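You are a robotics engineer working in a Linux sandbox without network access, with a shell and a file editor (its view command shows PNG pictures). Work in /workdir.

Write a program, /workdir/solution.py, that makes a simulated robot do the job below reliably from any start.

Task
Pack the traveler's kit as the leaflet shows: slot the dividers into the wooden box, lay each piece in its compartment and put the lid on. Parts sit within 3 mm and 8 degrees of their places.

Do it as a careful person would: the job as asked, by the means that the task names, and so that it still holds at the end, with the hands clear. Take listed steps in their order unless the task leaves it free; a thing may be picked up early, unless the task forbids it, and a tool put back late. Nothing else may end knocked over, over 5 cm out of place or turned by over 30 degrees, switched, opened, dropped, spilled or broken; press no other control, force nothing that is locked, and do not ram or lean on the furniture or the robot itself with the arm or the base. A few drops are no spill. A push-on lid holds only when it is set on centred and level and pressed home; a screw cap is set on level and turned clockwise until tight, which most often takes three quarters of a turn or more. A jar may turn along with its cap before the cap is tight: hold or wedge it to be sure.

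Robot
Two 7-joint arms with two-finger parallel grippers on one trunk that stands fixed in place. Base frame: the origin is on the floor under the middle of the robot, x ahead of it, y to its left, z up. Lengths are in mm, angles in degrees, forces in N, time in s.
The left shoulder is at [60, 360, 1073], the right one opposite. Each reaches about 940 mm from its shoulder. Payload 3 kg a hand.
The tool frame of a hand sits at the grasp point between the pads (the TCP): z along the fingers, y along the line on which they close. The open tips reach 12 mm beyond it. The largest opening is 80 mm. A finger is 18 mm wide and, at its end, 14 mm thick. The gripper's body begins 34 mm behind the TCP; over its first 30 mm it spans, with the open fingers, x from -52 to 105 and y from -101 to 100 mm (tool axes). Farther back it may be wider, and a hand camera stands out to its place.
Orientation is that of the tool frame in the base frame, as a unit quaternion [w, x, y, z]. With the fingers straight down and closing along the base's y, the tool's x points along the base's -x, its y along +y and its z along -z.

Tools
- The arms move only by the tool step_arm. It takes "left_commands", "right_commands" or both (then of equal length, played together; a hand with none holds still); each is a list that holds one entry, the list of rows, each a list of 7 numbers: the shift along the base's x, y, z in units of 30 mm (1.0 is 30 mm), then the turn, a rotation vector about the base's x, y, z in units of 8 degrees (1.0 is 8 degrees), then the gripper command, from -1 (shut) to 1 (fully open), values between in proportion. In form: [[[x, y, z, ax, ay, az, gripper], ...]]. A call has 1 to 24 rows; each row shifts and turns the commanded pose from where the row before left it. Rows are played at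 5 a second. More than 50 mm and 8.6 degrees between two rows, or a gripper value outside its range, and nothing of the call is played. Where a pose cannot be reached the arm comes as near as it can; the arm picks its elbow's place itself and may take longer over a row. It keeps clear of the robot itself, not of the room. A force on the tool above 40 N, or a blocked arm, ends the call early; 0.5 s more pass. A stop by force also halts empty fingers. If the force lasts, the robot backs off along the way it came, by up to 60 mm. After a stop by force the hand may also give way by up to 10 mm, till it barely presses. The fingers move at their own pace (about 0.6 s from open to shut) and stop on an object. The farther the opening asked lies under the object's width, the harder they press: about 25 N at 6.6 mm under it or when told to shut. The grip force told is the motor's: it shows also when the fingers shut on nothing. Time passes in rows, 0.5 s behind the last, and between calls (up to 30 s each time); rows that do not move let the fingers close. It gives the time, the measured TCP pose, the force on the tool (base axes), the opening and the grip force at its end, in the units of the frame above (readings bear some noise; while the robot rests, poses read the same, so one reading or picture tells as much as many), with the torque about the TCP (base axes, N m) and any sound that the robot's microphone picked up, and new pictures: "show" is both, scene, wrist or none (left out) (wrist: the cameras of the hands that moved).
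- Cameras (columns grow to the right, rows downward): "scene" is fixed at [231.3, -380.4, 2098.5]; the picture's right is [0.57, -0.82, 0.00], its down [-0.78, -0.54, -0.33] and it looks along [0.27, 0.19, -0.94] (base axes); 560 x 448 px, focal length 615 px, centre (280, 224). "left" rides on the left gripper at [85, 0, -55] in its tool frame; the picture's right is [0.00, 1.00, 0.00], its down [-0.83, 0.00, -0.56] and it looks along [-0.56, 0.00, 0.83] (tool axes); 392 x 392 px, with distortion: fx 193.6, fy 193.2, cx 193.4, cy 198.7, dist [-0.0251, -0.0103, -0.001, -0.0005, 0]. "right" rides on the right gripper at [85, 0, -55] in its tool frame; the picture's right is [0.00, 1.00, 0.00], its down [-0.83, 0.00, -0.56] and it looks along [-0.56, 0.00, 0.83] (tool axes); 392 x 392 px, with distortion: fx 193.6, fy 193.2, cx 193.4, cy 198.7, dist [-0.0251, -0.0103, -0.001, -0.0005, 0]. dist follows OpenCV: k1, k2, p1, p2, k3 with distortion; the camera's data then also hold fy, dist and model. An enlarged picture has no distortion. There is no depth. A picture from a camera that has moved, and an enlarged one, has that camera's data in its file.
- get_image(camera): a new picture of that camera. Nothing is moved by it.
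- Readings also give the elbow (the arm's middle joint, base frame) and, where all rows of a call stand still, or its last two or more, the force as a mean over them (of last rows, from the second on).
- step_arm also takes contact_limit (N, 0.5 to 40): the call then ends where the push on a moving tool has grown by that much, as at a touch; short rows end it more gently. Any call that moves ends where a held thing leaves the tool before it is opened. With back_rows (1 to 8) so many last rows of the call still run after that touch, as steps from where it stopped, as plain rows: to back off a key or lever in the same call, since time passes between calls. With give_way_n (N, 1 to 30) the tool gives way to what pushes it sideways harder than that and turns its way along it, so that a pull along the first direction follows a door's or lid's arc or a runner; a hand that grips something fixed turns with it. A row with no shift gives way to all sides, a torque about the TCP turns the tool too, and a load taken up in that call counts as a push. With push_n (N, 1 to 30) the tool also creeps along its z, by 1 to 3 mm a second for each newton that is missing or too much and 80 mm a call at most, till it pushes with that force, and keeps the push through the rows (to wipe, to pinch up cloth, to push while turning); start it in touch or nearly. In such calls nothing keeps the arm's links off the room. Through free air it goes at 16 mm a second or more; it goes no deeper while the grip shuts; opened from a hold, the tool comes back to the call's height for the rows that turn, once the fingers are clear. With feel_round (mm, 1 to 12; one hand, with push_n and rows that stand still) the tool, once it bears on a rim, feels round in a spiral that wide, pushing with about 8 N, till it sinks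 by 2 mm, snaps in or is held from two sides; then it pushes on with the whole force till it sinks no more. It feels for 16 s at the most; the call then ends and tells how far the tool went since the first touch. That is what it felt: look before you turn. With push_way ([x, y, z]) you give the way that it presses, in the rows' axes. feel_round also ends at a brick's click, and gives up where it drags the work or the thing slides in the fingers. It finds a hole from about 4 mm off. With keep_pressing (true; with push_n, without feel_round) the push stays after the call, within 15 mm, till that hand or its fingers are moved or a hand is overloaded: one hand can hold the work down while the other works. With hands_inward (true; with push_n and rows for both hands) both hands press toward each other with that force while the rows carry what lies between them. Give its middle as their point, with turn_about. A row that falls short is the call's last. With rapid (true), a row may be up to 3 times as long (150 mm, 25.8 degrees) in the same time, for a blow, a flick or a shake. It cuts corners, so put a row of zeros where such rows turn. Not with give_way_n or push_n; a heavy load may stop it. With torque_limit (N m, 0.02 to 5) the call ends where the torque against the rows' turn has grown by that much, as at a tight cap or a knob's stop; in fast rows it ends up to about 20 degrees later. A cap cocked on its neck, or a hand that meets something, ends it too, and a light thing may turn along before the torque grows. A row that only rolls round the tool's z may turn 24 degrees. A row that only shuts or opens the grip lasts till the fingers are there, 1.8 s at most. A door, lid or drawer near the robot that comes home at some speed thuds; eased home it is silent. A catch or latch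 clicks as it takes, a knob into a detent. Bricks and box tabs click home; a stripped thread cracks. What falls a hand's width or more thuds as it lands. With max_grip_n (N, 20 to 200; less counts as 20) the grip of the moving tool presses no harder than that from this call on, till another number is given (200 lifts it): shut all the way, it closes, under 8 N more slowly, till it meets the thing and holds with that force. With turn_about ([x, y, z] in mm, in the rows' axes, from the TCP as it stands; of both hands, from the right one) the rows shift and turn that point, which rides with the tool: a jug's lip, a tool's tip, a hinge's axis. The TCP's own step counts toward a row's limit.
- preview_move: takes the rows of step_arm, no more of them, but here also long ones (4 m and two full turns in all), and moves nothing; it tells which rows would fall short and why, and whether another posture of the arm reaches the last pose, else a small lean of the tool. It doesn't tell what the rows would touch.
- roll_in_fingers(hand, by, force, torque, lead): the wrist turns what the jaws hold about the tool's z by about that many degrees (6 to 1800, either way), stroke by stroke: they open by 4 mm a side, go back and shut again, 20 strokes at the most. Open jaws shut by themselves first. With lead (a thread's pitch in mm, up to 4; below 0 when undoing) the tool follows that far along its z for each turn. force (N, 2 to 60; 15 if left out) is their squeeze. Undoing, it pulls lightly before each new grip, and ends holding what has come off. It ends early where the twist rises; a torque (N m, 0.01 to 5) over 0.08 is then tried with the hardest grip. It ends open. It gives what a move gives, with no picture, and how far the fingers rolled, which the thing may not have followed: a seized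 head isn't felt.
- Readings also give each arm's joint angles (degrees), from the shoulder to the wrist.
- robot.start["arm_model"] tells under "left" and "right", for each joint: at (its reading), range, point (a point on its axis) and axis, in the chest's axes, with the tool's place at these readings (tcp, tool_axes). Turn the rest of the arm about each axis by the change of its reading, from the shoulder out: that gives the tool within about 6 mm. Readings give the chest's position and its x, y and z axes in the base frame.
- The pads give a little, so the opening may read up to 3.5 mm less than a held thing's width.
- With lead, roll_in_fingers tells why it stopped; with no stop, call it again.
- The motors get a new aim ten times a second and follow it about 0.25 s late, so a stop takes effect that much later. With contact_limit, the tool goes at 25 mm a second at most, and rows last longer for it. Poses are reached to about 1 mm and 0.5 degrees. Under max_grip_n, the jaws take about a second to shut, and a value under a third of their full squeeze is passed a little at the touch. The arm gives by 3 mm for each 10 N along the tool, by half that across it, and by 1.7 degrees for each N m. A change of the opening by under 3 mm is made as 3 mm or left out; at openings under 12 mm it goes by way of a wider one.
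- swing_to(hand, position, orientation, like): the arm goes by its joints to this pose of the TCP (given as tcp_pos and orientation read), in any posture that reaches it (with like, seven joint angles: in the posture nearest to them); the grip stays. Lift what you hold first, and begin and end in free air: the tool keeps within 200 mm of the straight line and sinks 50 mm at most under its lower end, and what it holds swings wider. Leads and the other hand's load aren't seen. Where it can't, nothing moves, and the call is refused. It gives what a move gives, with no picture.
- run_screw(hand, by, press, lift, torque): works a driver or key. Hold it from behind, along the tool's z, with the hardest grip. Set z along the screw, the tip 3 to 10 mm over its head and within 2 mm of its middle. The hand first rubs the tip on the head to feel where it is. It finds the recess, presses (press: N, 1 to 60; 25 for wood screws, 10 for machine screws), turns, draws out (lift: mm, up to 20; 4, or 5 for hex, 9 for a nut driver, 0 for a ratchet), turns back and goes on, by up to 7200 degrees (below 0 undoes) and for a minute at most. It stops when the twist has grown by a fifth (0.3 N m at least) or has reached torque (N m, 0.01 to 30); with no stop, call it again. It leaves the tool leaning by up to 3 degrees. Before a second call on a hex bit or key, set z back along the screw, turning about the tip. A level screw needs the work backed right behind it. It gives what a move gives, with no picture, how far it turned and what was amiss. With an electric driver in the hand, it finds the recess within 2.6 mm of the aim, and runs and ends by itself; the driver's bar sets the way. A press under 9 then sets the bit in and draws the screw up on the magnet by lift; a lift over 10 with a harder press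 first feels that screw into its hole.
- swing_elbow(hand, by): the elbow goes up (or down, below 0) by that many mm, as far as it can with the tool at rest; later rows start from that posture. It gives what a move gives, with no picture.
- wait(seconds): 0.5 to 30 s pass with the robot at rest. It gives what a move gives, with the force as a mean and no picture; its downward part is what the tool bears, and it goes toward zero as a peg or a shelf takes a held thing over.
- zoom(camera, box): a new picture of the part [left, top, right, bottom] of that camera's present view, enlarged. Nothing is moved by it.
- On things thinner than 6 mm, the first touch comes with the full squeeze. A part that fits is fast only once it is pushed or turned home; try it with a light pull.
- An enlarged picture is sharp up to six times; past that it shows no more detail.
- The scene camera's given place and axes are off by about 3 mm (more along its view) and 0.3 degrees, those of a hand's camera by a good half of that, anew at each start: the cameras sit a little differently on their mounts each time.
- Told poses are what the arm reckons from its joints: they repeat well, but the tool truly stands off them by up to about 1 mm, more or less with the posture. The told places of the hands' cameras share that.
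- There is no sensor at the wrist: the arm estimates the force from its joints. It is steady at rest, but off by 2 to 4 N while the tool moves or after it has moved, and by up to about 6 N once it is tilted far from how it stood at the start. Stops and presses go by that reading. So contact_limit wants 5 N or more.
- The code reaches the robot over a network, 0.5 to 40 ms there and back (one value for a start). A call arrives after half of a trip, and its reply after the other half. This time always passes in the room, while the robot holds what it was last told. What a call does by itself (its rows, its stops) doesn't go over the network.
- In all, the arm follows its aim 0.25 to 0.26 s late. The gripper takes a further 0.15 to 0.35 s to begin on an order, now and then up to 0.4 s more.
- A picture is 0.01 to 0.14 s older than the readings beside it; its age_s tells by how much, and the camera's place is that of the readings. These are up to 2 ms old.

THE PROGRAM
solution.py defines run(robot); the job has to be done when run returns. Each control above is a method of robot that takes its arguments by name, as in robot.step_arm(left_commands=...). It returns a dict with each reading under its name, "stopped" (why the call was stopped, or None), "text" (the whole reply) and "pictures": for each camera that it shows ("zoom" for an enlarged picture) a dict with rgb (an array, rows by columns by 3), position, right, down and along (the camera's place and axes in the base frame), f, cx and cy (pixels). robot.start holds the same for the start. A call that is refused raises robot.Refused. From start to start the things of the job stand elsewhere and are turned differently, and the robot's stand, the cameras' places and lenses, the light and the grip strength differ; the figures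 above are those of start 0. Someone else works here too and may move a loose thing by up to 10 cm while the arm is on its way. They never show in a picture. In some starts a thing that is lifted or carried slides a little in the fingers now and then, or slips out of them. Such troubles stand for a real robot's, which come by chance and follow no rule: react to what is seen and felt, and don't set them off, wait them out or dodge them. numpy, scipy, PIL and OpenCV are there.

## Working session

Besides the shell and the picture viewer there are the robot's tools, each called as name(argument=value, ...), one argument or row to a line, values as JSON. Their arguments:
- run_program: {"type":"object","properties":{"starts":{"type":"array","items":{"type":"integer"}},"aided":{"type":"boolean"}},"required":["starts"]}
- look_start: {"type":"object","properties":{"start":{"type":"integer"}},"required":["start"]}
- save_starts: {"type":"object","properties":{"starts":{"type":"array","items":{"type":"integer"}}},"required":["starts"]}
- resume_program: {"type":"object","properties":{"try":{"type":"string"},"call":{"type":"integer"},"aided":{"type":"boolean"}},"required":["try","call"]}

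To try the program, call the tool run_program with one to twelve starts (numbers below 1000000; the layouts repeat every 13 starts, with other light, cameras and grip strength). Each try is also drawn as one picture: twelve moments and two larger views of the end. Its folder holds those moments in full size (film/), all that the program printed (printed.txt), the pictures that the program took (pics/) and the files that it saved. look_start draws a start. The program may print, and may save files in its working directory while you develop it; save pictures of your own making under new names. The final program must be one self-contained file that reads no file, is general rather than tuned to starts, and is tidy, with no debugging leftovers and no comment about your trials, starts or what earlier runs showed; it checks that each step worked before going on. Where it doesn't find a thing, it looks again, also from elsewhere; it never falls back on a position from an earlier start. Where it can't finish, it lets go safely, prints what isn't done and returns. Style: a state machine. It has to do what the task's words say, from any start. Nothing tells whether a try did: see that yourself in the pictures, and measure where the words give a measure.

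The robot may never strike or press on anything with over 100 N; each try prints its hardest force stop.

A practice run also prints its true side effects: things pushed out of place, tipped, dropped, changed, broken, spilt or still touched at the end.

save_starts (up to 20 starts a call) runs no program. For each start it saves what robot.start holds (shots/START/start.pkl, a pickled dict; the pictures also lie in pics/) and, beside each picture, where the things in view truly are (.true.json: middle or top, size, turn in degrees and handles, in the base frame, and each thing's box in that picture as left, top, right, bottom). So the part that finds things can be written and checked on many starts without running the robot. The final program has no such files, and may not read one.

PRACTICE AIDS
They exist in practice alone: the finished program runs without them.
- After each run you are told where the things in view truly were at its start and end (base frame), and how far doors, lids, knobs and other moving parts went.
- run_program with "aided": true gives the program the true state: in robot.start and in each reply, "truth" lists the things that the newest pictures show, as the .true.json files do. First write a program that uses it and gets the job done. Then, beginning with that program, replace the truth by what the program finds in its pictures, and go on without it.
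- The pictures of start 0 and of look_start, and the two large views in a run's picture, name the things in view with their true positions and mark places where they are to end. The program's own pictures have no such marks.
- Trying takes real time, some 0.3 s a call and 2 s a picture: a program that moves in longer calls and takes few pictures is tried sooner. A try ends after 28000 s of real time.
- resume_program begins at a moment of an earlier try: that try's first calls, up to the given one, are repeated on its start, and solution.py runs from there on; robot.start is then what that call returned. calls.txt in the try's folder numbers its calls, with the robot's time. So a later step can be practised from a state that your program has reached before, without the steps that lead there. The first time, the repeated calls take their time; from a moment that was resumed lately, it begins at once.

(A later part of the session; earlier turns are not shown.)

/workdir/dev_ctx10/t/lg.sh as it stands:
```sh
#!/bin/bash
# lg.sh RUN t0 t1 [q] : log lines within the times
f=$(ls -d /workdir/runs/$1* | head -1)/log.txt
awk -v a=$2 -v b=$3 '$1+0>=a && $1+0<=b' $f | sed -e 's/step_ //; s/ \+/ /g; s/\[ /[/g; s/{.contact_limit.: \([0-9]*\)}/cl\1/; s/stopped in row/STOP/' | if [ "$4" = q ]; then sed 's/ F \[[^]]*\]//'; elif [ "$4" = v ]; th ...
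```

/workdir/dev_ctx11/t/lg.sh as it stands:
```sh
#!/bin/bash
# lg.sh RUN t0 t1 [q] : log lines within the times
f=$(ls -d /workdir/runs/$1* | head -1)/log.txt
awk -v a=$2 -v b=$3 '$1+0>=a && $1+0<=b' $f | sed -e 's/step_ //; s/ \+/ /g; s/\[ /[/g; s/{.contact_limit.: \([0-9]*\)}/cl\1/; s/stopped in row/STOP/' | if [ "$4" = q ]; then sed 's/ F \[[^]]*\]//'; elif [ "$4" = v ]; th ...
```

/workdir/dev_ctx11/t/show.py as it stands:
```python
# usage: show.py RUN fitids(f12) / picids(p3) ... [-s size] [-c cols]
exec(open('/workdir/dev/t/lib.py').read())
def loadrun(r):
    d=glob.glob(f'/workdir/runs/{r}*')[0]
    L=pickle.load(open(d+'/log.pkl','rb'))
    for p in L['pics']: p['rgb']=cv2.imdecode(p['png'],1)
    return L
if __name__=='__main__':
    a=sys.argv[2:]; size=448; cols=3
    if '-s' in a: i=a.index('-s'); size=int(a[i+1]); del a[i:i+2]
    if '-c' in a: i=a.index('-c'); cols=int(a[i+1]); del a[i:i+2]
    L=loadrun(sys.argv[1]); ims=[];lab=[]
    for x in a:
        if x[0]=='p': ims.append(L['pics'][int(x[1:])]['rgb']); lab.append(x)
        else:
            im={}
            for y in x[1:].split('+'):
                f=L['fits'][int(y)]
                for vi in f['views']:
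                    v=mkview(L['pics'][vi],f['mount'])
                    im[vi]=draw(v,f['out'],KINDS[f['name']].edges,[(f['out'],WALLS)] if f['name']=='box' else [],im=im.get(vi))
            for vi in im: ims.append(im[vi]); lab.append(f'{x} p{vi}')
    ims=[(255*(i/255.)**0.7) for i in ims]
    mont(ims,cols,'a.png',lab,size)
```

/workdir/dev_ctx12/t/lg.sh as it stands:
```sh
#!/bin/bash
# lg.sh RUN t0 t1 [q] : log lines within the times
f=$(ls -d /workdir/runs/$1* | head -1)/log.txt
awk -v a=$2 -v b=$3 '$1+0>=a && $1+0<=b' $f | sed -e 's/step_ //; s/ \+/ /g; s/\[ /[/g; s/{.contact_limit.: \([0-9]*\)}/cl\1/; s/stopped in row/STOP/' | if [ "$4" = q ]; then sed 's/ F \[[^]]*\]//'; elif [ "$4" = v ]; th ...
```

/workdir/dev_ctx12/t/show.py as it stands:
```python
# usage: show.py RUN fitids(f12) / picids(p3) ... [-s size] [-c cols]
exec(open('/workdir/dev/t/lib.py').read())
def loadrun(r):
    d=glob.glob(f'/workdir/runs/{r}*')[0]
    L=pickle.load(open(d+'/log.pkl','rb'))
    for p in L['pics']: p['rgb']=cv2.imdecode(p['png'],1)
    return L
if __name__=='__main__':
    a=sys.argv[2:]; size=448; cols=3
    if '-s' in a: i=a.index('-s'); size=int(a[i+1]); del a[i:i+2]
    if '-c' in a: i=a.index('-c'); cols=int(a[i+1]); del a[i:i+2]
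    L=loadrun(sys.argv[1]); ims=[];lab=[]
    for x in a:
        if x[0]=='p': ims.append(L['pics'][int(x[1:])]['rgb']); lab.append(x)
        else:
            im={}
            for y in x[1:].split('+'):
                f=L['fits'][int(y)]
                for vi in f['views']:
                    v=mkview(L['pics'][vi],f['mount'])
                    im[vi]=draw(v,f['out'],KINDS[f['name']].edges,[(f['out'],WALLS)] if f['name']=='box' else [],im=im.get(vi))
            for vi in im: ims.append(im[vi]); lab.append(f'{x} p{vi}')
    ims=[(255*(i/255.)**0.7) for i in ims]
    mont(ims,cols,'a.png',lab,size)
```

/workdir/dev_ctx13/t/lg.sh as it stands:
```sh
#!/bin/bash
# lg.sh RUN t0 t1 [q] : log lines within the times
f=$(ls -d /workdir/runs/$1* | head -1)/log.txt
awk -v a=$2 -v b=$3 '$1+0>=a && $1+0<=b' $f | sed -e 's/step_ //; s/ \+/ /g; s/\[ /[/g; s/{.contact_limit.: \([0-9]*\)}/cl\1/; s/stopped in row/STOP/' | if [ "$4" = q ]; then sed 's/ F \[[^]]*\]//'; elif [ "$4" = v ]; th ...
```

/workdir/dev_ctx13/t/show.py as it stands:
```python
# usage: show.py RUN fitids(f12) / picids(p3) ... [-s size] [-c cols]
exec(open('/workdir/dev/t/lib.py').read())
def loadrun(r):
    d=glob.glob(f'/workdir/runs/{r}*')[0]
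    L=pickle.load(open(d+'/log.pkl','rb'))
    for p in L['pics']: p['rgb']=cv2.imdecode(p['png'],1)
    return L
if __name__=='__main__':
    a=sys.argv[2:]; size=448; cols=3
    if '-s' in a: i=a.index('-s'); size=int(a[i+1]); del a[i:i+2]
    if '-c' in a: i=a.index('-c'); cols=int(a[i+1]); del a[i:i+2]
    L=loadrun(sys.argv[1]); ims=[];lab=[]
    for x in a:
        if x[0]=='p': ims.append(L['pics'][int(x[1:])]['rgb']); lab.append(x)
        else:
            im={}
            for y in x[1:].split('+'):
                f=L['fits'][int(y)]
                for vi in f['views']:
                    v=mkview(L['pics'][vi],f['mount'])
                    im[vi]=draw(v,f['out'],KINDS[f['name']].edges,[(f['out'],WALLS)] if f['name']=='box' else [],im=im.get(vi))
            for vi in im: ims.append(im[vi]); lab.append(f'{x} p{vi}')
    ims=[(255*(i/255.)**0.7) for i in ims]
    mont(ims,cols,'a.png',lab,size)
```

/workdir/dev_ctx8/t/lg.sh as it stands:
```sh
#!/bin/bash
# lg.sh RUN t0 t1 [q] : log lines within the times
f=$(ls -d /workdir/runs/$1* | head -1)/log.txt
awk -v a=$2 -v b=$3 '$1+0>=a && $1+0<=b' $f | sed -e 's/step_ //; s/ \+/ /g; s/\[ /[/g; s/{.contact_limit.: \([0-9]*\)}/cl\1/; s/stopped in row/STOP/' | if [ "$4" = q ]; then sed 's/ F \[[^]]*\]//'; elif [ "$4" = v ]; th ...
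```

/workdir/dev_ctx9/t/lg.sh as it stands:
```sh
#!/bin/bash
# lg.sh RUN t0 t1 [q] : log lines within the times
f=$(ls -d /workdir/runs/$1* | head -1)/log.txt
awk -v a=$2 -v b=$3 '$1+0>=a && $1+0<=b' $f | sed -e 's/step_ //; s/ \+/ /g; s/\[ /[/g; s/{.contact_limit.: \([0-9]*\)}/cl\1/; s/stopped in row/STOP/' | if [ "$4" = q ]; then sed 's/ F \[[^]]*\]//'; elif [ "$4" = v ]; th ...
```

```bash
cd /workdir && W=190 dev/t/lg.sh 063_start309 296 500 | cut -c1-165 | grep -v "v\[[0-9]*, [0-9]*, [0-9]*\]" | grep -v swing | head -120
```

```text
 297.4 #199 r n13 [721.6, -281.3, 803.1] yaw -3.1 lean 0.1 w 2.2 F [1.9, -2.3, 3.5] cl12 STOP 12 (right hand): the force on the tool changed by as much as was asked;
 298.7 #200 r n4 [721.6, -281.2, 803.1] yaw -3.1 lean 0.1 w 2.2 F [1.0, -2.0, 3.1] cl12 STOP 3 (right hand): the force on the tool changed by as much as was asked; t
 298.7 STATE slot first short divider
 299.6 #201 r n2 [721.1, -280.5, 829.7] yaw -3.1 lean 0.1 w 2.2 F [-0.2, -2.6, -0.3] 
 300.3 #202 r n1 [721.2, -280.6, 829.8] yaw -3.1 lean 0.1 w 2.2 F [-0.1, -2.6, -0.2] 
 302.7 #203 r n9 [749.6, -103.8, 829.4] yaw 22.6 lean 0.2 w 2.2 F [-0.2, -2.1, -1.5] 
 303.7 held80 first short divider v[37] q1.00 [732. -111.1 807.2] 22.7/0.7 moved [-0.4 0.1 0.8] 0.1 err [0.1 -0.1 0.2] 179.7 tilt 0
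 303.7 slip xyz [0.1 0.1 -0.6] pitch 0.5
 303.7 held81 first short divider v[38] q1.00 [732.1 -111.3 806.9] 22.6/0.7 moved [-0.2 -0. 0.6] 0.0 err [0.2 -0.2 0.9] 179.6 tilt 0
 303.7 slip xyz [-0. -0. -0.4] pitch 0.5
 303.7 fit82 box v[39] q0.83 [710. -164.2 739.7] -93.2/0.0 moved [-0.1 0.3 -0.3] 0.0 err [0. -0.2 -0.3] -0.2 tilt 0
 303.7 fit83 box v[39] q0.81 [709.9 -164.5 740. ] -93.2/0.0 moved [0.2 0.2 0. ] 0.0 err [-0.1 -0.5 0. ] -0.2 tilt 0
 303.7 fit84 box v[39] q0.82 [710. -164.3 739.8] -93.2/0.0 moved [-0. 0.3 -0.2] 0.0 err [-0. -0.3 -0.2] -0.2 tilt 0
 303.7 INJECT ['first short divider', 'slot', 0]
 307.7 SETBACK the held thing slipped out of the fingers
 307.7 >> Setback: the held thing slipped out of the fingers.
 307.7 STATE recover first short divider
 308.8 #210 r n3 [730.2, -111.7, 813.8] yaw 22.6 lean 0.2 w 0.0 F [-0.8, -0.2, 0.3] 
 310.3 #211 r n3 [730.2, -111.7, 813.8] yaw 22.6 lean 0.2 w 16.1 F [-0.8, -0.1, 0.4] 
 311.1 #212 r n1 [730.2, -111.7, 813.8] yaw 22.6 lean 0.2 w 16.1 F [-0.8, -0.2, 0.4] 
 312.0 #213 r n2 [730.2, -111.6, 828.2] yaw 22.6 lean 0.2 w 16.1 F [1.4, -1.2, -0.7] 
 312.0 STATE survey first short divider
 314.3 #214 r n9 [729.8, -112.8, 1086.0] yaw 22.6 lean 0.1 w 80.0 F [1.1, -2.8, -0.1] 
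 316.2 #215 r n7 [567.7, 36.4, 1085.0] yaw 38.2 lean 0.2 w 80.0 F [1.5, -3.5, -0.3] 
 319.4 #218 r n8 [672.7, -161.7, 1084.7] yaw 18.2 lean 0.5 w 80.0 F [1.7, -1.4, 1.2] 
 322.4 #221 r n7 [704.4, -382.5, 1084.7] yaw -1.8 lean 0.2 w 80.0 F [-0.3, -0.6, -0.4] 
 324.8 dividers {'secon': [612.0, 108.0, 82.0]}
 329.3 #225 r n8 [772.8, -147.1, 1084.6] yaw 16.6 lean 0.1 w 80.0 F [0.1, -3.6, 0.8] 
 331.9 #227 r n5 [773.5, -147.1, 931.2] yaw 16.6 lean 0.0 w 80.0 F [2.1, -0.7, 2.5] 
 334.1 #230 r n3 [736.6, -59.0, 930.1] yaw 23.7 lean 0.2 w 80.0 F [0.9, -1.5, 2.1] 
 335.1 rummage97 first short divider v[43, 44] q0.87 [702.4 -120.3 744.8] 9.0/0.4 moved [-10.1 2.7 4.8] -13.6 err [-10.7 -1.4 -0.2] -179.0 tilt 0
 335.1 rummage98 first short divider v[43, 44] q0.78 [706.7 -121.6 764.8] -171.3/84.5 moved [-6.6 -0.1 24.8] 166.1 err [-4.7 -13.5 9.9] 0.7 tilt 0
 348.9 #233 r n5 [714.9, -199.6, 930.0] yaw 13.7 lean 0.1 w 80.0 F [0.3, -3.2, -0.4] 
 351.8 #236 r n6 [690.0, -41.0, 929.2] yaw 26.9 lean 0.3 w 80.0 F [0.5, -2.3, 0.7] 
 352.8 rummage99 first short divider v[45, 46] q0.80 [684.7 -123.1 745.3] 8.7/0.1 moved [-17.9 0.1 5.3] -0.3 err [-28.3 -4.1 0.3] -179.3 tilt 0
 352.8 rummage100 first short divider v[45, 46] q0.52 [718.3 -120.8 769.5] -167.6/80.7 moved [15.7 -2.9 29.5] -176.6 err [7.3 -12.5 11.8] 4.4 tilt 0
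 352.8 STATE choose first short divider
 352.8 STATE slide_box first short divider
 369.0 #239 r n4 [709.9, -163.8, 930.0] yaw 16.9 lean 0.3 w 80.0 F [1.0, -0.9, 2.2] 
 369.9 #240 r n1 [709.4, -164.4, 909.6] yaw 16.9 lean 0.1 w 80.0 F [-1.8, -2.2, 0.0] 
 370.9 fit101 box v[47] q0.80 [709.5 -163.9 740.2] -93.2/0.0 moved [-0.2 -0. 0.2] 0.3 err [-0.5 0.1 0.2] -0.2 tilt 0
 370.9 fit102 box v[47] q0.79 [709.5 -164. 740. ] -93.2/0.0 moved [-0.2 0. 0. ] 0.3 err [-0.5 0. 0. ] -0.2 tilt 0
 370.9 fit103 box v[47] q0.80 [709.5 -163.9 740.1] -93.3/0.0 moved [-0.2 -0. 0.1] 0.3 err [-0.5 0.1 0.1] -0.3 tilt 0
 374.2 #243 r n12 [639.2, -159.8, 910.2] yaw 86.6 lean 0.2 w 23.8 F [0.0, -2.0, 0.4] 
 376.4 #245 r n3 [639.6, -159.8, 828.9] yaw 86.5 lean 0.1 w 23.8 F [1.1, -1.3, 1.9] 
 377.4 fit104 box v[48] q0.90 [709.7 -164.1 740.1] -93.3/0.0 moved [0.2 0.2 0.1] -0.0 err [-0.3 -0.1 0.1] -0.3 tilt 0
 377.4 fit105 box v[48] q0.90 [709.7 -164.2 740. ] -93.3/0.0 moved [0.2 0.2 0. ] -0.0 err [-0.3 -0.2 0. ] -0.3 tilt 0
 377.4 fit106 box v[48] q0.90 [709.7 -164.1 740.1] -93.3/0.0 moved [0.2 0.2 0.1] -0.0 err [-0.3 -0.1 0.1] -0.3 tilt 0
 381.1 #248 r n15 [639.1, -159.5, 780.7] yaw 86.5 lean 0.2 w 23.8 F [0.4, -1.8, 2.5] cl8 
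 382.2 #249 r n1 [639.1, -159.5, 780.8] yaw 86.5 lean 0.2 w 5.7 F [0.6, -2.2, 2.5] 
 383.9 #250 r n5 [623.8, -164.1, 781.1] yaw 81.4 lean 0.2 w 5.7 F [-0.5, -1.8, -0.7] 
 385.0 #251 r n1 [623.8, -164.1, 781.1] yaw 81.4 lean 0.2 w 23.7 F [-0.7, -2.2, -0.8] 
 386.5 #252 r n5 [623.7, -163.9, 910.0] yaw 81.4 lean 0.2 w 23.7 F [-0.1, -1.9, 0.4] 
 389.3 #253 r n11 [693.9, -173.9, 909.7] yaw 16.2 lean 0.3 w 23.7 F [-2.2, -3.0, -0.3] 
 391.3 fit107 box v[49] q0.85 [692.8 -174.7 740. ] -98.3/0.0 moved [0.6 -0.6 0. ] 0.2 err [-0.2 0.3 0. ] 0.7 tilt 0
 391.3 fit108 box v[49] q0.85 [692.8 -174.7 740. ] -98.3/0.0 moved [0.6 -0.6 0. ] 0.2 err [-0.2 0.3 0. ] 0.7 tilt 0
 391.3 fit109 box v[49] q0.85 [692.8 -174.7 740. ] -98.3/0.0 moved [0.6 -0.6 0. ] 0.2 err [-0.2 0.3 0. ] 0.7 tilt 0
 391.3 STATE choose first short divider
 393.4 #257 r n3 [726.8, -108.1, 910.2] yaw 20.7 lean 0.0 w 23.7 F [2.3, -2.5, 0.7] 
 394.5 fit110 first short divider v[50] q0.59 [685.4 -127.6 745.3] 3.6/0.1 moved [-0. -4.6 0. ] -5.1 err [-14.6 2.4 0.3] -179.4 tilt 0
 394.5 STATE plan_packing first short divider
 394.5 STATE fetch first short divider
 397.6 #260 r n9 [706.7, -114.1, 909.2] yaw 73.9 lean 0.0 w 39.8 F [0.9, 0.9, -0.1] 
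 401.4 #262 r n11 [683.4, -122.5, 909.9] yaw 137.0 lean 0.2 w 39.8 F [0.0, -0.8, 1.6] 
 404.6 #264 r n8 [666.3, -129.1, 910.3] yaw -176.4 lean 0.0 w 39.8 F [0.5, -2.6, -0.9] 
 406.7 #266 r n3 [666.3, -128.6, 827.5] yaw -176.6 lean 0.1 w 39.8 F [0.3, -4.1, 1.9] 
 407.7 fit111 first short divider v[51] q0.97 [685.5 -130.5 745.3] 3.7/0.1 moved [-0. -2.8 0. ] 0.0 err [-14.5 -0.5 0.3] -179.3 tilt 0
 408.9 #269 r n3 [666.5, -131.9, 786.0] yaw -176.6 lean 0.0 w 15.8 F [-0.5, -2.3, 1.3] 
 410.6 #270 r n6 [666.4, -131.6, 767.9] yaw -176.6 lean 0.0 w 15.8 F [1.1, -2.1, 2.9] cl10 
 411.6 #271 r n1 [666.5, -131.5, 768.0] yaw -176.6 lean 0.1 w 2.2 F [1.1, -2.2, 2.9] 
 412.9 #272 r n4 [666.5, -131.4, 782.7] yaw -176.6 lean 0.0 w 2.2 F [1.2, -3.2, 1.5] 
 413.9 fit112 box v[52] q0.80 [693.5 -174.7 740.3] -98.4/0.0 moved [-0.1 0.7 0.3] -0.0 err [0.5 0.3 0.3] 0.6 tilt 0
 413.9 fit113 box v[52] q0.79 [693.4 -174.4 740. ] -98.4/0.0 moved [-0.4 0.6 0. ] -0.0 err [0.4 0.6 0. ] 0.6 tilt 0
 413.9 fit114 box v[52] q0.80 [693.5 -174.7 740.3] -98.4/0.0 moved [-0.1 0.7 0.3] -0.0 err [0.5 0.3 0.3] 0.6 tilt 0
 413.9 STATE level first short divider
 415.4 #275 r n3 [666.4, -131.2, 829.5] yaw -176.6 lean 0.0 w 2.2 F [1.8, -0.6, 0.2] 
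 417.9 #276 r n10 [690.5, -126.3, 829.5] yaw 129.8 lean 0.2 w 2.2 F [0.8, -3.3, -1.7] 
 420.6 #277 r n11 [718.2, -121.2, 829.5] yaw 65.3 lean 0.3 w 2.2 F [-0.4, -0.2, -0.6] 
 424.0 #279 r n8 [739.4, -117.8, 830.0] yaw 17.6 lean 0.1 w 2.2 F [0.7, -2.8, 0.5] 
 425.1 fit115 box v[53] q0.84 [693.2 -174.6 739.7] -98.4/0.0 moved [-0. -0.3 -0.3] -0.0 err [0.2 0.4 -0.3] 0.6 tilt 0
 425.1 fit116 box v[53] q0.82 [693.1 -174.9 740. ] -98.4/0.0 moved [0.2 -0.4 0. ] -0.0 err [0.1 0.1 0. ] 0.6 tilt 0
 425.1 fit117 box v[53] q0.84 [693.2 -174.7 739.8] -98.4/0.0 moved [0. -0.3 -0.2] -0.0 err [0.2 0.3 -0.2] 0.6 tilt 0
 426.0 #282 r n1 [739.4, -118.0, 829.9] yaw 17.7 lean 0.1 w 2.2 F [0.6, -2.8, 0.5] 
 428.3 #283 r n9 [694.8, -291.4, 830.6] yaw -8.4 lean 0.1 w 2.2 F [3.8, -0.3, 2.1] 
 432.3 #285 r n13 [695.5, -291.3, 802.7] yaw -8.4 lean 0.3 w 2.2 F [0.7, -0.6, 2.3] cl12 STOP 12 (right hand): the force on the tool changed by as much as was asked;
 433.6 #286 r n4 [695.5, -291.3, 802.7] yaw -8.4 lean 0.3 w 2.2 F [-0.6, 0.8, 1.5] cl12 STOP 4 (right hand): the force on the tool changed by as much as was asked; t
 433.6 STATE slot first short divider
 434.5 #287 r n2 [695.4, -291.2, 828.8] yaw -8.4 lean 0.2 w 2.2 F [3.7, -1.7, 1.2] 
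 435.3 #288 r n1 [695.0, -291.6, 830.0] yaw -8.4 lean 0.3 w 2.2 F [2.5, -1.6, 2.1] 
 437.6 #289 r n9 [738.8, -116.9, 830.4] yaw 17.7 lean 0.4 w 2.2 F [0.6, -1.6, 2.4] 
 438.6 held118 first short divider v[54] q0.00 [720.7 -122.4 808.3] -162.3/0.6 moved [-0. -0.3 0.8] 0.1 err [13.8 4.7 1.3] 179.7 tilt 0
 438.6 slip xyz [-0.2 0.3 -0.6] pitch 0.5
 438.6 held119 first short divider v[55] q0.00 [720.1 -122.7 808.1] -162.4/0.6 moved [0.6 -0.1 0.6] 0.0 err [13.2 4.3 1.1] 179.6 tilt 0
 438.6 slip xyz [0.4 0.1 -0.4] pitch 0.6
 438.6 fit120 box v[56] q0.85 [693.2 -174.2 739.9] -98.4/0.0 moved [-0.4 -0.1 -0.1] 0.0 err [0.2 0.8 -0.1] 0.6 tilt 0
 438.6 fit121 box v[56] q0.85 [693.2 -174.3 740. ] -98.4/0.0 moved [-0.3 -0.1 0. ] 0.0 err [0.2 0.7 0. ] 0.6 tilt 0
 438.6 fit122 box v[56] q0.84 [693.1 -174.3 740. ] -98.4/0.0 moved [-0.3 -0.1 0. ] 0.0 err [0.1 0.7 0. ] 0.6 tilt 0
 440.2 #294 r n4 [718.1, -122.9, 813.9] yaw 17.6 lean 0.4 w 2.2 F [2.9, -2.1, 0.9] 
 441.9 #295 r n5 [718.0, -123.8, 801.4] yaw 17.6 lean 0.4 w 2.2 F [-0.2, -1.8, 1.0] cl6 STOP 5 (right hand): the force on the tool changed by as much as was asked; t
 442.9 #296 r n2 [717.9, -123.7, 799.7] yaw 17.6 lean 0.5 w 2.2 F [0.7, -0.6, 4.0] cl6 
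 446.0 #297 r n13 [718.9, -132.6, 798.9] yaw -8.4 lean 0.5 w 2.2 F [2.1, -2.5, 3.6] 
 447.0 fit123 box v[57] q0.85 [693.3 -174.3 739.8] -98.3/0.0 moved [0. 0.1 -0.2] 0.0 err [0.3 -0.3 -0.2] 0.7 tilt 0
 447.0 fit124 box v[57] q0.81 [693.2 -174.5 740. ] -98.3/0.0 moved [0.2 0. 0. ] 0.0 err [0.2 -0.5 0. ] 0.7 tilt 0
 447.0 fit125 box v[57] q0.85 [693.3 -174.3 739.8] -98.3/0.0 moved [0.1 0.1 -0.2] 0.0 err [0.3 -0.3 -0.2] 0.7 tilt 0
 447.9 #300 r n1 [718.9, -132.3, 796.6] yaw -8.3 lean 0.7 w 2.2 F [1.1, -2.6, 5.4] 
 450.4 #301 r n14 [719.3, -131.8, 777.1] yaw -8.1 lean 0.1 w 2.4 F [-0.3, -2.5, 1.4] cl9 STOP 10 (right hand): the force on the tool changed by as much as was asked;
 451.8 #302 r n6 [719.2, -132.2, 777.1] yaw -8.1 lean 0.4 w 2.4 F [2.0, -1.8, 1.4] cl9 STOP 4 (right hand): the force on the tool changed by as much as was asked; th
 453.5 #303 r n6 [719.3, -132.3, 797.1] yaw -8.1 lean 0.4 w 2.4 F [0.7, -1.7, 0.3] 
 454.5 fit126 box v[58] q0.81 [693. -174.3 739.8] -98.1/0.0 moved [0.1 -0.3 -0.2] 0.2 err [0. -0.3 -0.2] -0.1 tilt 0
 454.5 fit127 box v[58] q0.79 [693. -174.5 740. ] -98.1/0.0 moved [0.3 -0.3 0. ] 0.2 err [-0. -0.5 0. ] -0.1 tilt 0
 454.5 fit128 box v[58] q0.80 [693. -174.4 739.9] -98.1/0.0 moved [0.1 -0.3 -0.1] 0.2 err [0. -0.4 -0.1] -0.1 tilt 0
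 454.5 fit129 box v[59] q0.83 [693. -174.4 739.9] -98.1/0.0 moved [0. 0. -0.1] 0.0 err [0. -0.4 -0.1] -0.1 tilt 0
 454.5 fit130 box v[59] q0.83 [693. -174.5 740. ] -98.1/0.0 moved [0.2 -0. 0. ] -0.0 err [-0. -0.5 0. ] -0.1 tilt 0
 454.5 fit131 box v[59] q0.83 [693. -174.4 739.9] -98.1/0.0 moved [0. 0. -0.1] 0.0 err [0. -0.4 -0.1] -0.1 tilt 0
 455.6 #307 r n1 [719.2, -133.6, 793.6] yaw -8.1 lean 0.4 w 2.4 F [-0.6, -1.1, 3.7] 
 458.2 #308 r n13 [720.1, -133.4, 777.1] yaw -8.1 lean 0.5 w 2.4 F [0.5, -0.4, 1.6] cl9 STOP 11 (right hand): the force on the tool changed by as much as was asked; 
 459.5 #309 r n6 [719.5, -133.4, 777.1] yaw -8.1 lean 0.4 w 2.4 F [-0.4, 0.3, 0.6] cl9 STOP 4 (right hand): the force on the tool changed by as much as was asked; th
 461.2 #310 r n6 [719.4, -133.6, 797.4] yaw -8.1 lean 0.5 w 2.4 F [1.5, -2.1, 0.5] 
 462.2 fit132 box v[60] q0.83 [692.7 -174.1 740. ] -98.1/0.0 moved [-0.4 -0.3 -0. ] -0.0 err [-0.3 -0.1 -0. ] -0.1 tilt 0
 462.2 fit133 box v[60] q0.83 [692.7 -174.1 740. ] -98.1/0.0 moved [-0.3 -0.3 0. ] -0.0 err [-0.3 -0.1 0. ] -0.1 tilt 0
```

```bash
cd /workdir && W=190 dev/t/lg.sh 063_start309 462 510 | cut -c1-165 | grep -v swing | head -50; python3 dev/t/show.py 063_start309 p45 p50 p54 p62 p63 p64 -s 400 -c 3
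```

```text
 462.2 fit132 box v[60] q0.83 [692.7 -174.1 740. ] -98.1/0.0 moved [-0.4 -0.3 -0. ] -0.0 err [-0.3 -0.1 -0. ] -0.1 tilt 0
 462.2 fit133 box v[60] q0.83 [692.7 -174.1 740. ] -98.1/0.0 moved [-0.3 -0.3 0. ] -0.0 err [-0.3 -0.1 0. ] -0.1 tilt 0
 462.2 fit134 box v[60] q0.83 [692.7 -174.1 740. ] -98.1/0.0 moved [-0.4 -0.3 -0. ] -0.0 err [-0.3 -0.1 -0. ] -0.1 tilt 0
 462.2 fit135 box v[61] q0.82 [692.7 -174.1 740. ] -98.1/0.0 moved [-0. 0. -0.] 0.0 err [-0.3 -0.1 -0. ] -0.1 tilt 0
 462.2 fit136 box v[61] q0.82 [692.7 -174.1 740. ] -98.1/0.0 moved [0. 0. 0.] -0.0 err [-0.3 -0.1 0. ] -0.1 tilt 0
 462.2 fit137 box v[61] q0.82 [692.7 -174.1 740. ] -98.1/0.0 moved [-0. 0. -0.] 0.0 err [-0.3 -0.1 -0. ] -0.1 tilt 0
 463.3 #314 r n1 [719.6, -130.7, 793.5] yaw -8.1 lean 0.6 w 2.4 F [0.7, -0.7, 2.3] 
 465.8 #315 r n13 [720.2, -131.2, 776.9] yaw -8.1 lean 0.6 w 2.4 F [0.3, -1.2, 1.2] cl9 STOP 10 (right hand): the force on the tool changed by as much as was asked; 
 467.1 #316 r n6 [720.3, -131.2, 776.9] yaw -8.1 lean 0.6 w 2.4 F [0.8, -1.7, 1.9] cl9 STOP 3 (right hand): the force on the tool changed by as much as was asked; th
 468.8 #317 r n6 [720.0, -131.3, 797.5] yaw -8.1 lean 0.5 w 2.4 F [3.1, -0.4, -1.8] 
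 469.8 fit138 box v[62] q0.82 [693. -173.9 740.1] -98.1/0.0 moved [-0.3 0.3 0.1] 0.1 err [0. 0.1 0.1] -0.1 tilt 0
 469.8 fit139 box v[62] q0.83 [693.1 -173.8 740. ] -98.1/0.0 moved [-0.4 0.3 0. ] 0.1 err [0.1 0.2 0. ] -0.1 tilt 0
 469.8 fit140 box v[62] q0.82 [693. -173.9 740.1] -98.1/0.0 moved [-0.3 0.3 0.1] 0.1 err [0. 0.1 0.1] -0.1 tilt 0
 473.1 #320 r n13 [719.3, -122.5, 797.5] yaw 17.8 lean 0.3 w 2.4 F [0.9, -2.0, 1.6] 
 473.1 STATE level first short divider
 474.1 #321 r n2 [719.4, -122.6, 829.9] yaw 17.8 lean 0.2 w 2.4 F [0.6, -0.7, 1.2] 
 475.0 #322 r n2 [740.3, -115.7, 829.3] yaw 17.8 lean 0.1 w 2.4 F [0.7, -1.7, -0.7] 
 476.0 fit141 box v[63] q0.82 [693.1 -173.8 739.4] -98.0/0.0 moved [0. 0. -0.6] 0.1 err [0.1 0.2 -0.6] -0.0 tilt 0
 476.0 fit142 box v[63] q0.77 [692.9 -174.3 740. ] -98.1/0.0 moved [0.5 -0.1 0. ] 0.0 err [-0.1 -0.3 0. ] -0.1 tilt 0
 476.0 fit143 box v[63] q0.81 [693.1 -173.9 739.5] -98.0/0.0 moved [0.1 0. -0.5] 0.0 err [0.1 0.1 -0.5] -0.0 tilt 0
 476.9 #325 r n1 [740.1, -116.0, 830.6] yaw 17.8 lean 0.2 w 2.4 F [0.8, -1.4, -1.2] 
 479.4 #326 r n10 [697.2, -291.0, 830.7] yaw -8.1 lean 0.1 w 2.4 F [0.7, -0.5, 0.2] 
 481.6 #327 r n13 [697.6, -291.0, 812.2] yaw -8.1 lean 0.2 w 2.4 F [0.3, -2.5, 1.0] cl12 STOP 8 (right hand): the force on the tool changed by as much as was asked; 
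 482.9 #328 r n7 [697.9, -290.9, 811.7] yaw -8.1 lean 0.2 w 2.4 F [1.2, -2.7, -0.6] cl12 STOP 4 (right hand): the force on the tool changed by as much as was asked; 
 482.9 STATE slot first short divider
 483.9 #329 r n2 [697.9, -290.8, 838.3] yaw -8.1 lean 0.2 w 2.4 F [1.4, -2.6, 0.2] 
 484.7 #330 r n1 [698.1, -290.8, 838.4] yaw -8.1 lean 0.2 w 2.4 F [1.4, -2.6, 0.1] 
 487.2 #331 r n10 [739.8, -115.4, 838.7] yaw 17.7 lean 0.2 w 2.4 F [0.6, -0.4, 0.7] 
 488.2 held144 first short divider v[64] q0.00 [718.8 -123.1 808.9] -162.0/2.4 moved [1.5 0.7 1.8] 0.3 err [11.3 3. -16.1] -180.0 tilt 16
 488.2 slip xyz [0.1 -0.6 -0.9] pitch 2.5
 488.2 held145 first short divider v[65] q0.00 [717.3 -123.8 809. ] -162.1/2.2 moved [3.1 0.9 2. ] 0.2 err [9.7 2.4 -16. ] 179.9 tilt 16
 488.2 slip xyz [1.9 -0.8 -1.1] pitch 2.3
 488.2 fit146 box v[66] q0.85 [694.1 -174.1 739.7] -97.7/0.0 moved [0.2 1. -0.3] 0.3 err [0.1 -0.1 -0.3] 0.3 tilt 0
 488.2 fit147 box v[66] q0.85 [694. -174.3 740. ] -97.8/0.0 moved [0.4 1. 0. ] 0.3 err [0. -0.3 0. ] 0.2 tilt 0
 488.2 fit148 box v[66] q0.85 [694.1 -174.1 739.8] -97.7/0.0 moved [0.2 1. -0.2] 0.3 err [0.1 -0.1 -0.2] 0.3 tilt 0
 489.8 #336 r n4 [719.5, -122.6, 822.7] yaw 18.2 lean 0.2 w 2.4 F [0.6, -1.9, 2.9] 
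 491.4 #337 r n5 [719.9, -122.3, 807.0] yaw 18.2 lean 0.2 w 2.4 F [0.7, -2.5, 2.0] cl6 
 494.5 #338 r n13 [721.1, -131.9, 806.5] yaw -7.7 lean 0.1 w 2.4 F [1.9, -2.7, 2.8] 
 495.5 fit149 box v[67] q0.84 [693.8 -174.1 740.1] -97.7/0.0 moved [0. -0.3 0.1] -0.0 err [-0.2 -0.1 0.1] 0.3 tilt 0
 495.5 fit150 box v[67] q0.84 [693.9 -174. 740. ] -97.7/0.0 moved [-0.1 -0.2 0. ] 0.0 err [-0.1 -0. 0. ] 0.3 tilt 0
 495.5 fit151 box v[67] q0.84 [693.8 -174.1 740.1] -97.7/0.0 moved [0. -0.3 0.1] -0.0 err [-0.2 -0.1 0.1] 0.3 tilt 0
 496.4 #341 r n1 [721.1, -132.1, 802.6] yaw -7.7 lean 0.2 w 2.4 F [0.9, -2.4, 1.4] 
 499.8 #342 r n13 [721.8, -132.2, 777.0] yaw -7.7 lean 0.3 w 2.4 F [-0.4, -2.3, 2.3] cl9 STOP 13 (right hand): the force on the tool changed by as much as was asked;
 500.9 #343 r n3 [722.0, -132.0, 776.9] yaw -7.7 lean 0.3 w 2.4 F [-0.6, -2.1, 10.0] cl9 
 502.6 #344 r n3 [721.9, -132.1, 777.0] yaw -7.7 lean 0.3 w 16.3 F [0.7, -1.8, 2.0] 
 502.6 STATE choose first short divider
 502.6 STATE verify first short divider
 503.6 #345 r n2 [721.1, -132.0, 827.7] yaw -7.7 lean 0.1 w 16.3 F [1.7, -1.5, -0.8] 
 505.2 #346 r n3 [720.7, -132.1, 910.0] yaw -7.6 lean 0.2 w 79.6 F [0.9, -1.6, 0.9] 
 506.8 #347 r n5 [742.1, -113.7, 909.9] yaw 19.7 lean 0.2 w 79.6 F [1.3, -2.9, 0.9] 
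```

View /workdir/view/a.png

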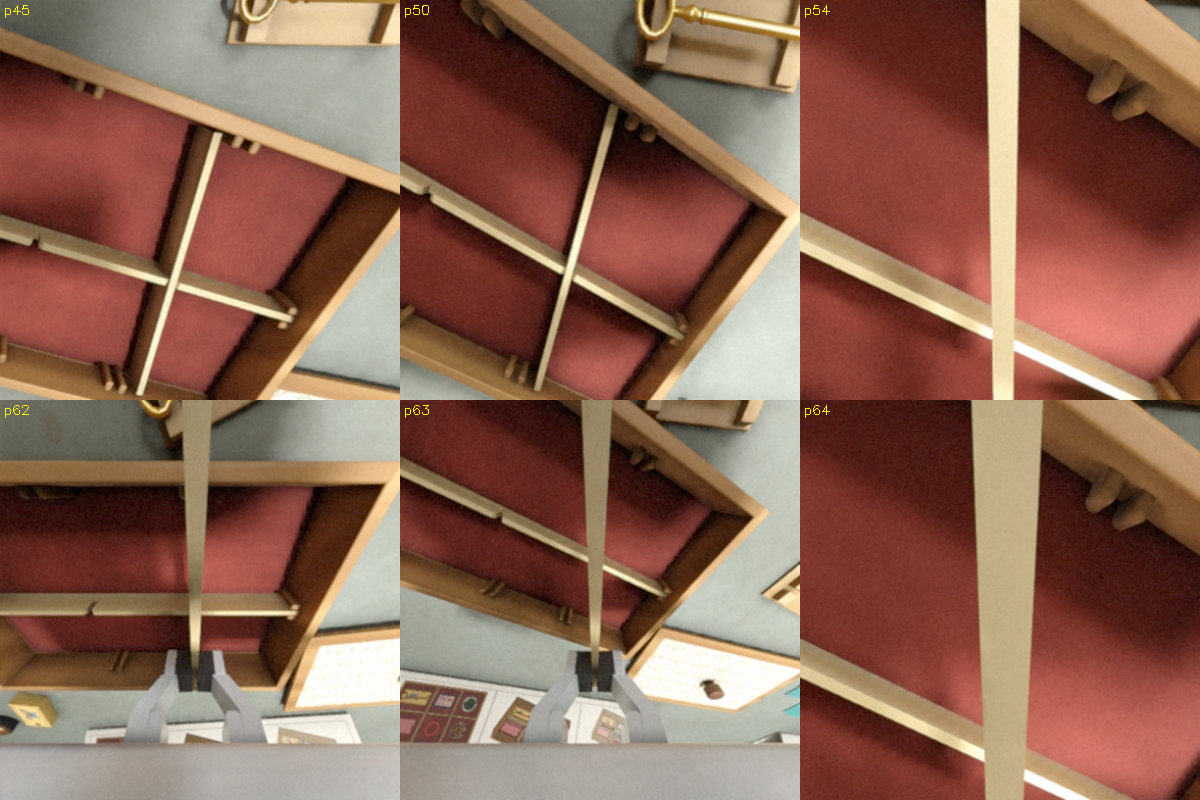

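```bash
cd /workdir && W=170 dev/t/lg.sh 063_start308 115 420 v | cut -c1-165 | grep -v "v\[[0-9]*, [0-9]*, [0-9]*\]" | grep -v " box v" | head -80
```

```text
 116.4 STATE slot long divider
 118.0 INJECT ['long divider', 'slot', -1]
 121.5 SETBACK the held thing slipped out of the fingers
 121.5 >> Setback: the held thing slipped out of the fingers.
 121.5 STATE recover long divider
 125.5 STATE survey long divider
 144.4 dividers {'first': [602.0, 159.0, 83.0], 'secon': [635.0, 154.0, 83.0]}
 157.8 rummage46 long divider v[15, 16] q0.51 [768.4 -144.5 750.1] 116.5/5.8 moved [-16.9 -24.2 10.1] 2.6 err [-9.1 32.5 -13. ] 1.5 tilt 10
 157.8 rummage47 long divider v[15, 16] q0.77 [786.5 -136.7 782.5] -65.4/74.4 moved [-17.1 -43.9 42.5] -179.3 err [0.1 34.3 5.6] 179.6 tilt 10
 180.8 rummage48 long divider v[17, 18] q0.78 [778.9 -176.9 762.5] 114.9/9.3 moved [-14.1 2.4 22.5] -0.0 err [1.2 0.7 -0.7] -0.1 tilt 10
 180.8 rummage49 long divider v[17, 18] q0.84 [777.6 -173.6 783.9] 115.1/36.9 moved [-10.6 2.2 43.9] 0.1 err [7.1 3.8 1.1] 0.1 tilt 10
 202.3 fit50 long divider v[19] q0.75 [778.7 -177. 762.5] 114.9/9.3 moved [0. 0.3 0. ] -0.0 err [0.9 0.6 -0.7] -0.1 tilt 10
 202.3 STATE choose long divider
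 202.3 STATE slide_box long divider
 230.9 STATE choose long divider
 233.0 fit60 long divider v[23] q0.28 [771.4 -180.4 762.5] 120.4/9.3 moved [0. 8. -0.] 5.4 err [25.6 -33.8 -0.7] 5.4 tilt 10
 233.0 SETBACK the long divider is not where it was
 233.0 >> Setback: the long divider is not where it was.
 233.0 STATE recover long divider
 234.5 STATE survey long divider
 249.8 dividers {'first': [602.0, 159.0, 83.0], 'secon': [635.0, 154.0, 83.0]}
 261.9 rummage73 long divider v[27, 28] q0.56 [740.7 -126.1 751.5] 116.4/6.6 moved [11.1 -6.4 11.5] 2.6 err [-4.9 20.1 -11.6] 1.4 tilt 10
 261.9 rummage74 long divider v[27, 28] q0.78 [755.9 -113. 787.5] 115.0/70.4 moved [16.9 -25.6 47.5] 1.2 err [1.8 27.1 9.9] -0.0 tilt 10
 285.2 rummage75 long divider v[29, 30] q0.79 [736.1 -133.6 765.9] 114.8/9.5 moved [-4.7 7.5 25.9] -1.6 err [-9.7 13. 2.7] -0.2 tilt 10
 285.2 rummage76 long divider v[29, 30] q0.75 [760.2 -137.4 767.2] 116.6/43.2 moved [-18.9 -12.4 27.2] 0.2 err [8.1 5.1 1.2] 1.6 tilt 10
 306.0 fit77 long divider v[31] q0.73 [738.7 -132.4 765.9] 114.9/9.5 moved [0. -2.9 -0. ] 0.1 err [-7.1 14.3 2.7] -0.1 tilt 10
 306.0 STATE choose long divider
 308.4 fit78 long divider v[32] q0.74 [738.7 -132.4 765.9] 114.9/9.5 moved [-0. 0.1 0. ] 0.0 err [-7.1 14.2 2.7] -0.1 tilt 10
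 308.4 STATE plan_packing long divider
 308.4 STATE fetch long divider
 316.2 fit79 long divider v[33] q0.86 [739. -132.2 765.9] 114.9/9.5 moved [0. -0.3 0. ] -0.0 err [-6.8 14.4 2.7] -0.1 tilt 10
 322.6 STATE level long divider
 332.5 STATE slot long divider
 336.4 held86 long divider v[36] q0.00 [760.8 -112.1 809.8] 77.7/0.6 moved [-0.4 0.2 0.2] 0.1 err [2.7 14. 0.8] -0.3 tilt 0
 336.4 slip xyz [-0. 0.1 -0.6] pitch 0.8
 336.4 held87 long divider v[37] q0.18 [760.6 -113.7 808.9] 77.7/1.0 moved [-2. 0. -0.7] 0.0 err [2.6 12.5 -0.1] -0.3 tilt 0
 336.4 slip xyz [1.4 -0. -0. ] pitch 1.2
 365.3 STATE level long divider
 375.2 STATE slot long divider
 379.3 held112 long divider v[46] q0.20 [760.9 -114.6 808.9] 77.8/1.0 moved [-3. 0.2 -0.4] 0.2 err [2.9 12.6 -0.1] -0.2 tilt 0
 379.3 slip xyz [2.4 0.1 -0.4] pitch 1.2
 379.3 held113 long divider v[47] q0.09 [761.3 -113.8 808.1] 77.7/1.4 moved [-2.2 -0. -1.2] 0.1 err [3.3 13.5 -0.9] -0.3 tilt 0
 379.3 slip xyz [1.4 -0.1 0.3] pitch 1.5
 408.2 STATE level long divider
 417.5 STATE slot long divider
```

```bash
cd /workdir && W=170 dev/t/lg.sh 063_start311 265 520 v | cut -c1-165 | grep -v "v\[[0-9]*, [0-9]*, [0-9]*\]" | grep -v " box v" | head -60
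```

```text
 267.2 held72 first short divider v[32] q1.00 [757.7 -60.9 807.1] 30.4/0.6 moved [-0.6 0.1 0.5] 0.2 err [-0.2 0.2 1.1] -179.6 tilt 0
 267.2 slip xyz [0.4 0.1 -0.3] pitch 0.6
 267.2 held73 first short divider v[33] q1.00 [757.7 -61. 807. ] 30.3/0.6 moved [-0.2 -0. 0.4] 0.1 err [-0.2 0.1 1. ] -179.7 tilt 0
 267.2 slip xyz [0. 0. -0.3] pitch 0.5
 268.7 INJECT ['first short divider', 'slot', -4]
 272.1 SETBACK the held thing slipped out of the fingers
 272.1 >> Setback: the held thing slipped out of the fingers.
 272.1 STATE recover first short divider
 276.6 STATE survey first short divider
 291.0 dividers {'first': [689.0, 158.0, 104.0], 'secon': [622.0, 130.0, 104.0]}
 304.0 rummage88 first short divider v[38, 39] q0.63 [730.2 -73.2 743.2] 17.7/2.5 moved [-8.9 3.1 3.2] -12.6 err [-9.4 -1.1 -1.8] -177.3 tilt 2
 304.0 rummage89 first short divider v[38, 39] q0.65 [735.3 -74.6 769.1] -165.4/82.9 moved [-5.2 -0.7 29.1] 164.4 err [-1.8 -13.1 14.5] -0.4 tilt 2
 320.8 rummage90 first short divider v[40, 41] q0.64 [743. -65.3 753.7] 9.2/28.6 moved [14.6 3.7 13.7] -8.5 err [0.8 1.9 7.3] 174.2 tilt 2
 320.8 rummage91 first short divider v[40, 41] q0.69 [740.5 -96.1 770.8] 15.6/75.6 moved [2.9 -24.9 30.8] -2.0 err [-2.4 -13.8 12. ] -179.4 tilt 2
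 320.8 STATE choose first short divider
 320.8 STATE slide_box first short divider
 360.4 STATE choose first short divider
 362.7 fit101 first short divider v[45] q0.69 [737.2 -64.2 754.6] 25.4/21.8 moved [0. 3.6 -0. ] 7.3 err [7.8 4.6 8.8] -179.6 tilt 2
 362.7 STATE plan_packing first short divider
 362.7 STATE plan_clearing first short divider
 362.7 STATE choose first short divider
 365.9 sign first short divider 0.0
 365.9 ident102 first short divider v[46] q0.98 [622.4 131. 744. ] 103.8/0.0 moved [0.5 -0.6 0. ] -0.1 err [-0.6 1. 0. ] 179.8 tilt 0
 365.9 STATE plan_packing first short divider
 365.9 STATE fetch first short divider
 370.9 fit103 first short divider v[47] q0.98 [622.5 131. 744. ] 103.8/0.0 moved [0. -0.1 0. ] 0.0 err [-0.5 1. 0. ] 179.8 tilt 0
 376.1 STATE level first short divider
 389.8 STATE slot first short divider
 394.8 held107 first short divider v[49] q0.96 [748.9 -57.7 805.8] 40.6/1.5 moved [0.1 0.2 -1.3] 0.1 err [-0.3 0.1 0.8] -179.4 tilt 2
 394.8 slip xyz [0.5 0.2 0.9] pitch -1.4
 394.8 held108 first short divider v[50] q1.00 [749. -57.8 805.5] 40.5/1.6 moved [0.5 0. -1.6] 0.0 err [-0.2 0. 0.5] -179.5 tilt 2
 394.8 slip xyz [0.1 0. 1.1] pitch -1.5
 394.8 STATE level first short divider
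 403.8 STATE slot first short divider
 408.8 held112 first short divider v[52] q0.91 [748.6 -57.9 807.8] 40.6/0.4 moved [-0.1 -0. 0.8] 0.1 err [-0.3 0.2 0.8] -179.4 tilt 0
 408.8 slip xyz [-0.2 0. -0.6] pitch 0.5
 408.8 held113 first short divider v[53] q1.00 [748.7 -57.9 807.5] 40.5/0.4 moved [-0.2 -0.1 0.5] 0.0 err [-0.3 0.1 0.5] -179.5 tilt 0
 408.8 slip xyz [-0. -0.1 -0.3] pitch 0.5
 437.7 STATE level first short divider
 448.9 STATE slot first short divider
 453.8 held138 first short divider v[62] q0.93 [749.3 -57.2 807.8] 40.4/0.5 moved [0.2 0.1 0.9] 0.1 err [0.3 -0.1 0.8] -179.6 tilt 0
 453.8 slip xyz [-0.6 0.1 -0.7] pitch 0.8
 453.8 held139 first short divider v[63] q1.00 [749.3 -57.2 807.7] 40.4/0.4 moved [-0.3 0. 0.8] 0.0 err [0.4 -0.2 0.7] -179.6 tilt 0
 453.8 slip xyz [-0. 0. -0.5] pitch 0.7
 482.9 STATE level first short divider
 493.1 STATE slot first short divider
 498.0 held164 first short divider v[72] q0.93 [748.5 -58.3 808.2] 41.1/0.9 moved [-0.3 0.1 1.2] 0.1 err [-0.3 0.8 1.2] -179.9 tilt 1
 498.0 slip xyz [-0.1 0.1 -0.8] pitch 1.0
 498.0 held165 first short divider v[73] q1.00 [748.6 -58.3 808. ] 41.0/0.9 moved [-0.4 0. 1. ] 0.1 err [-0.3 0.8 1. ] -180.0 tilt 1
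 498.0 slip xyz [-0. 0.1 -0.7] pitch 1.0
```

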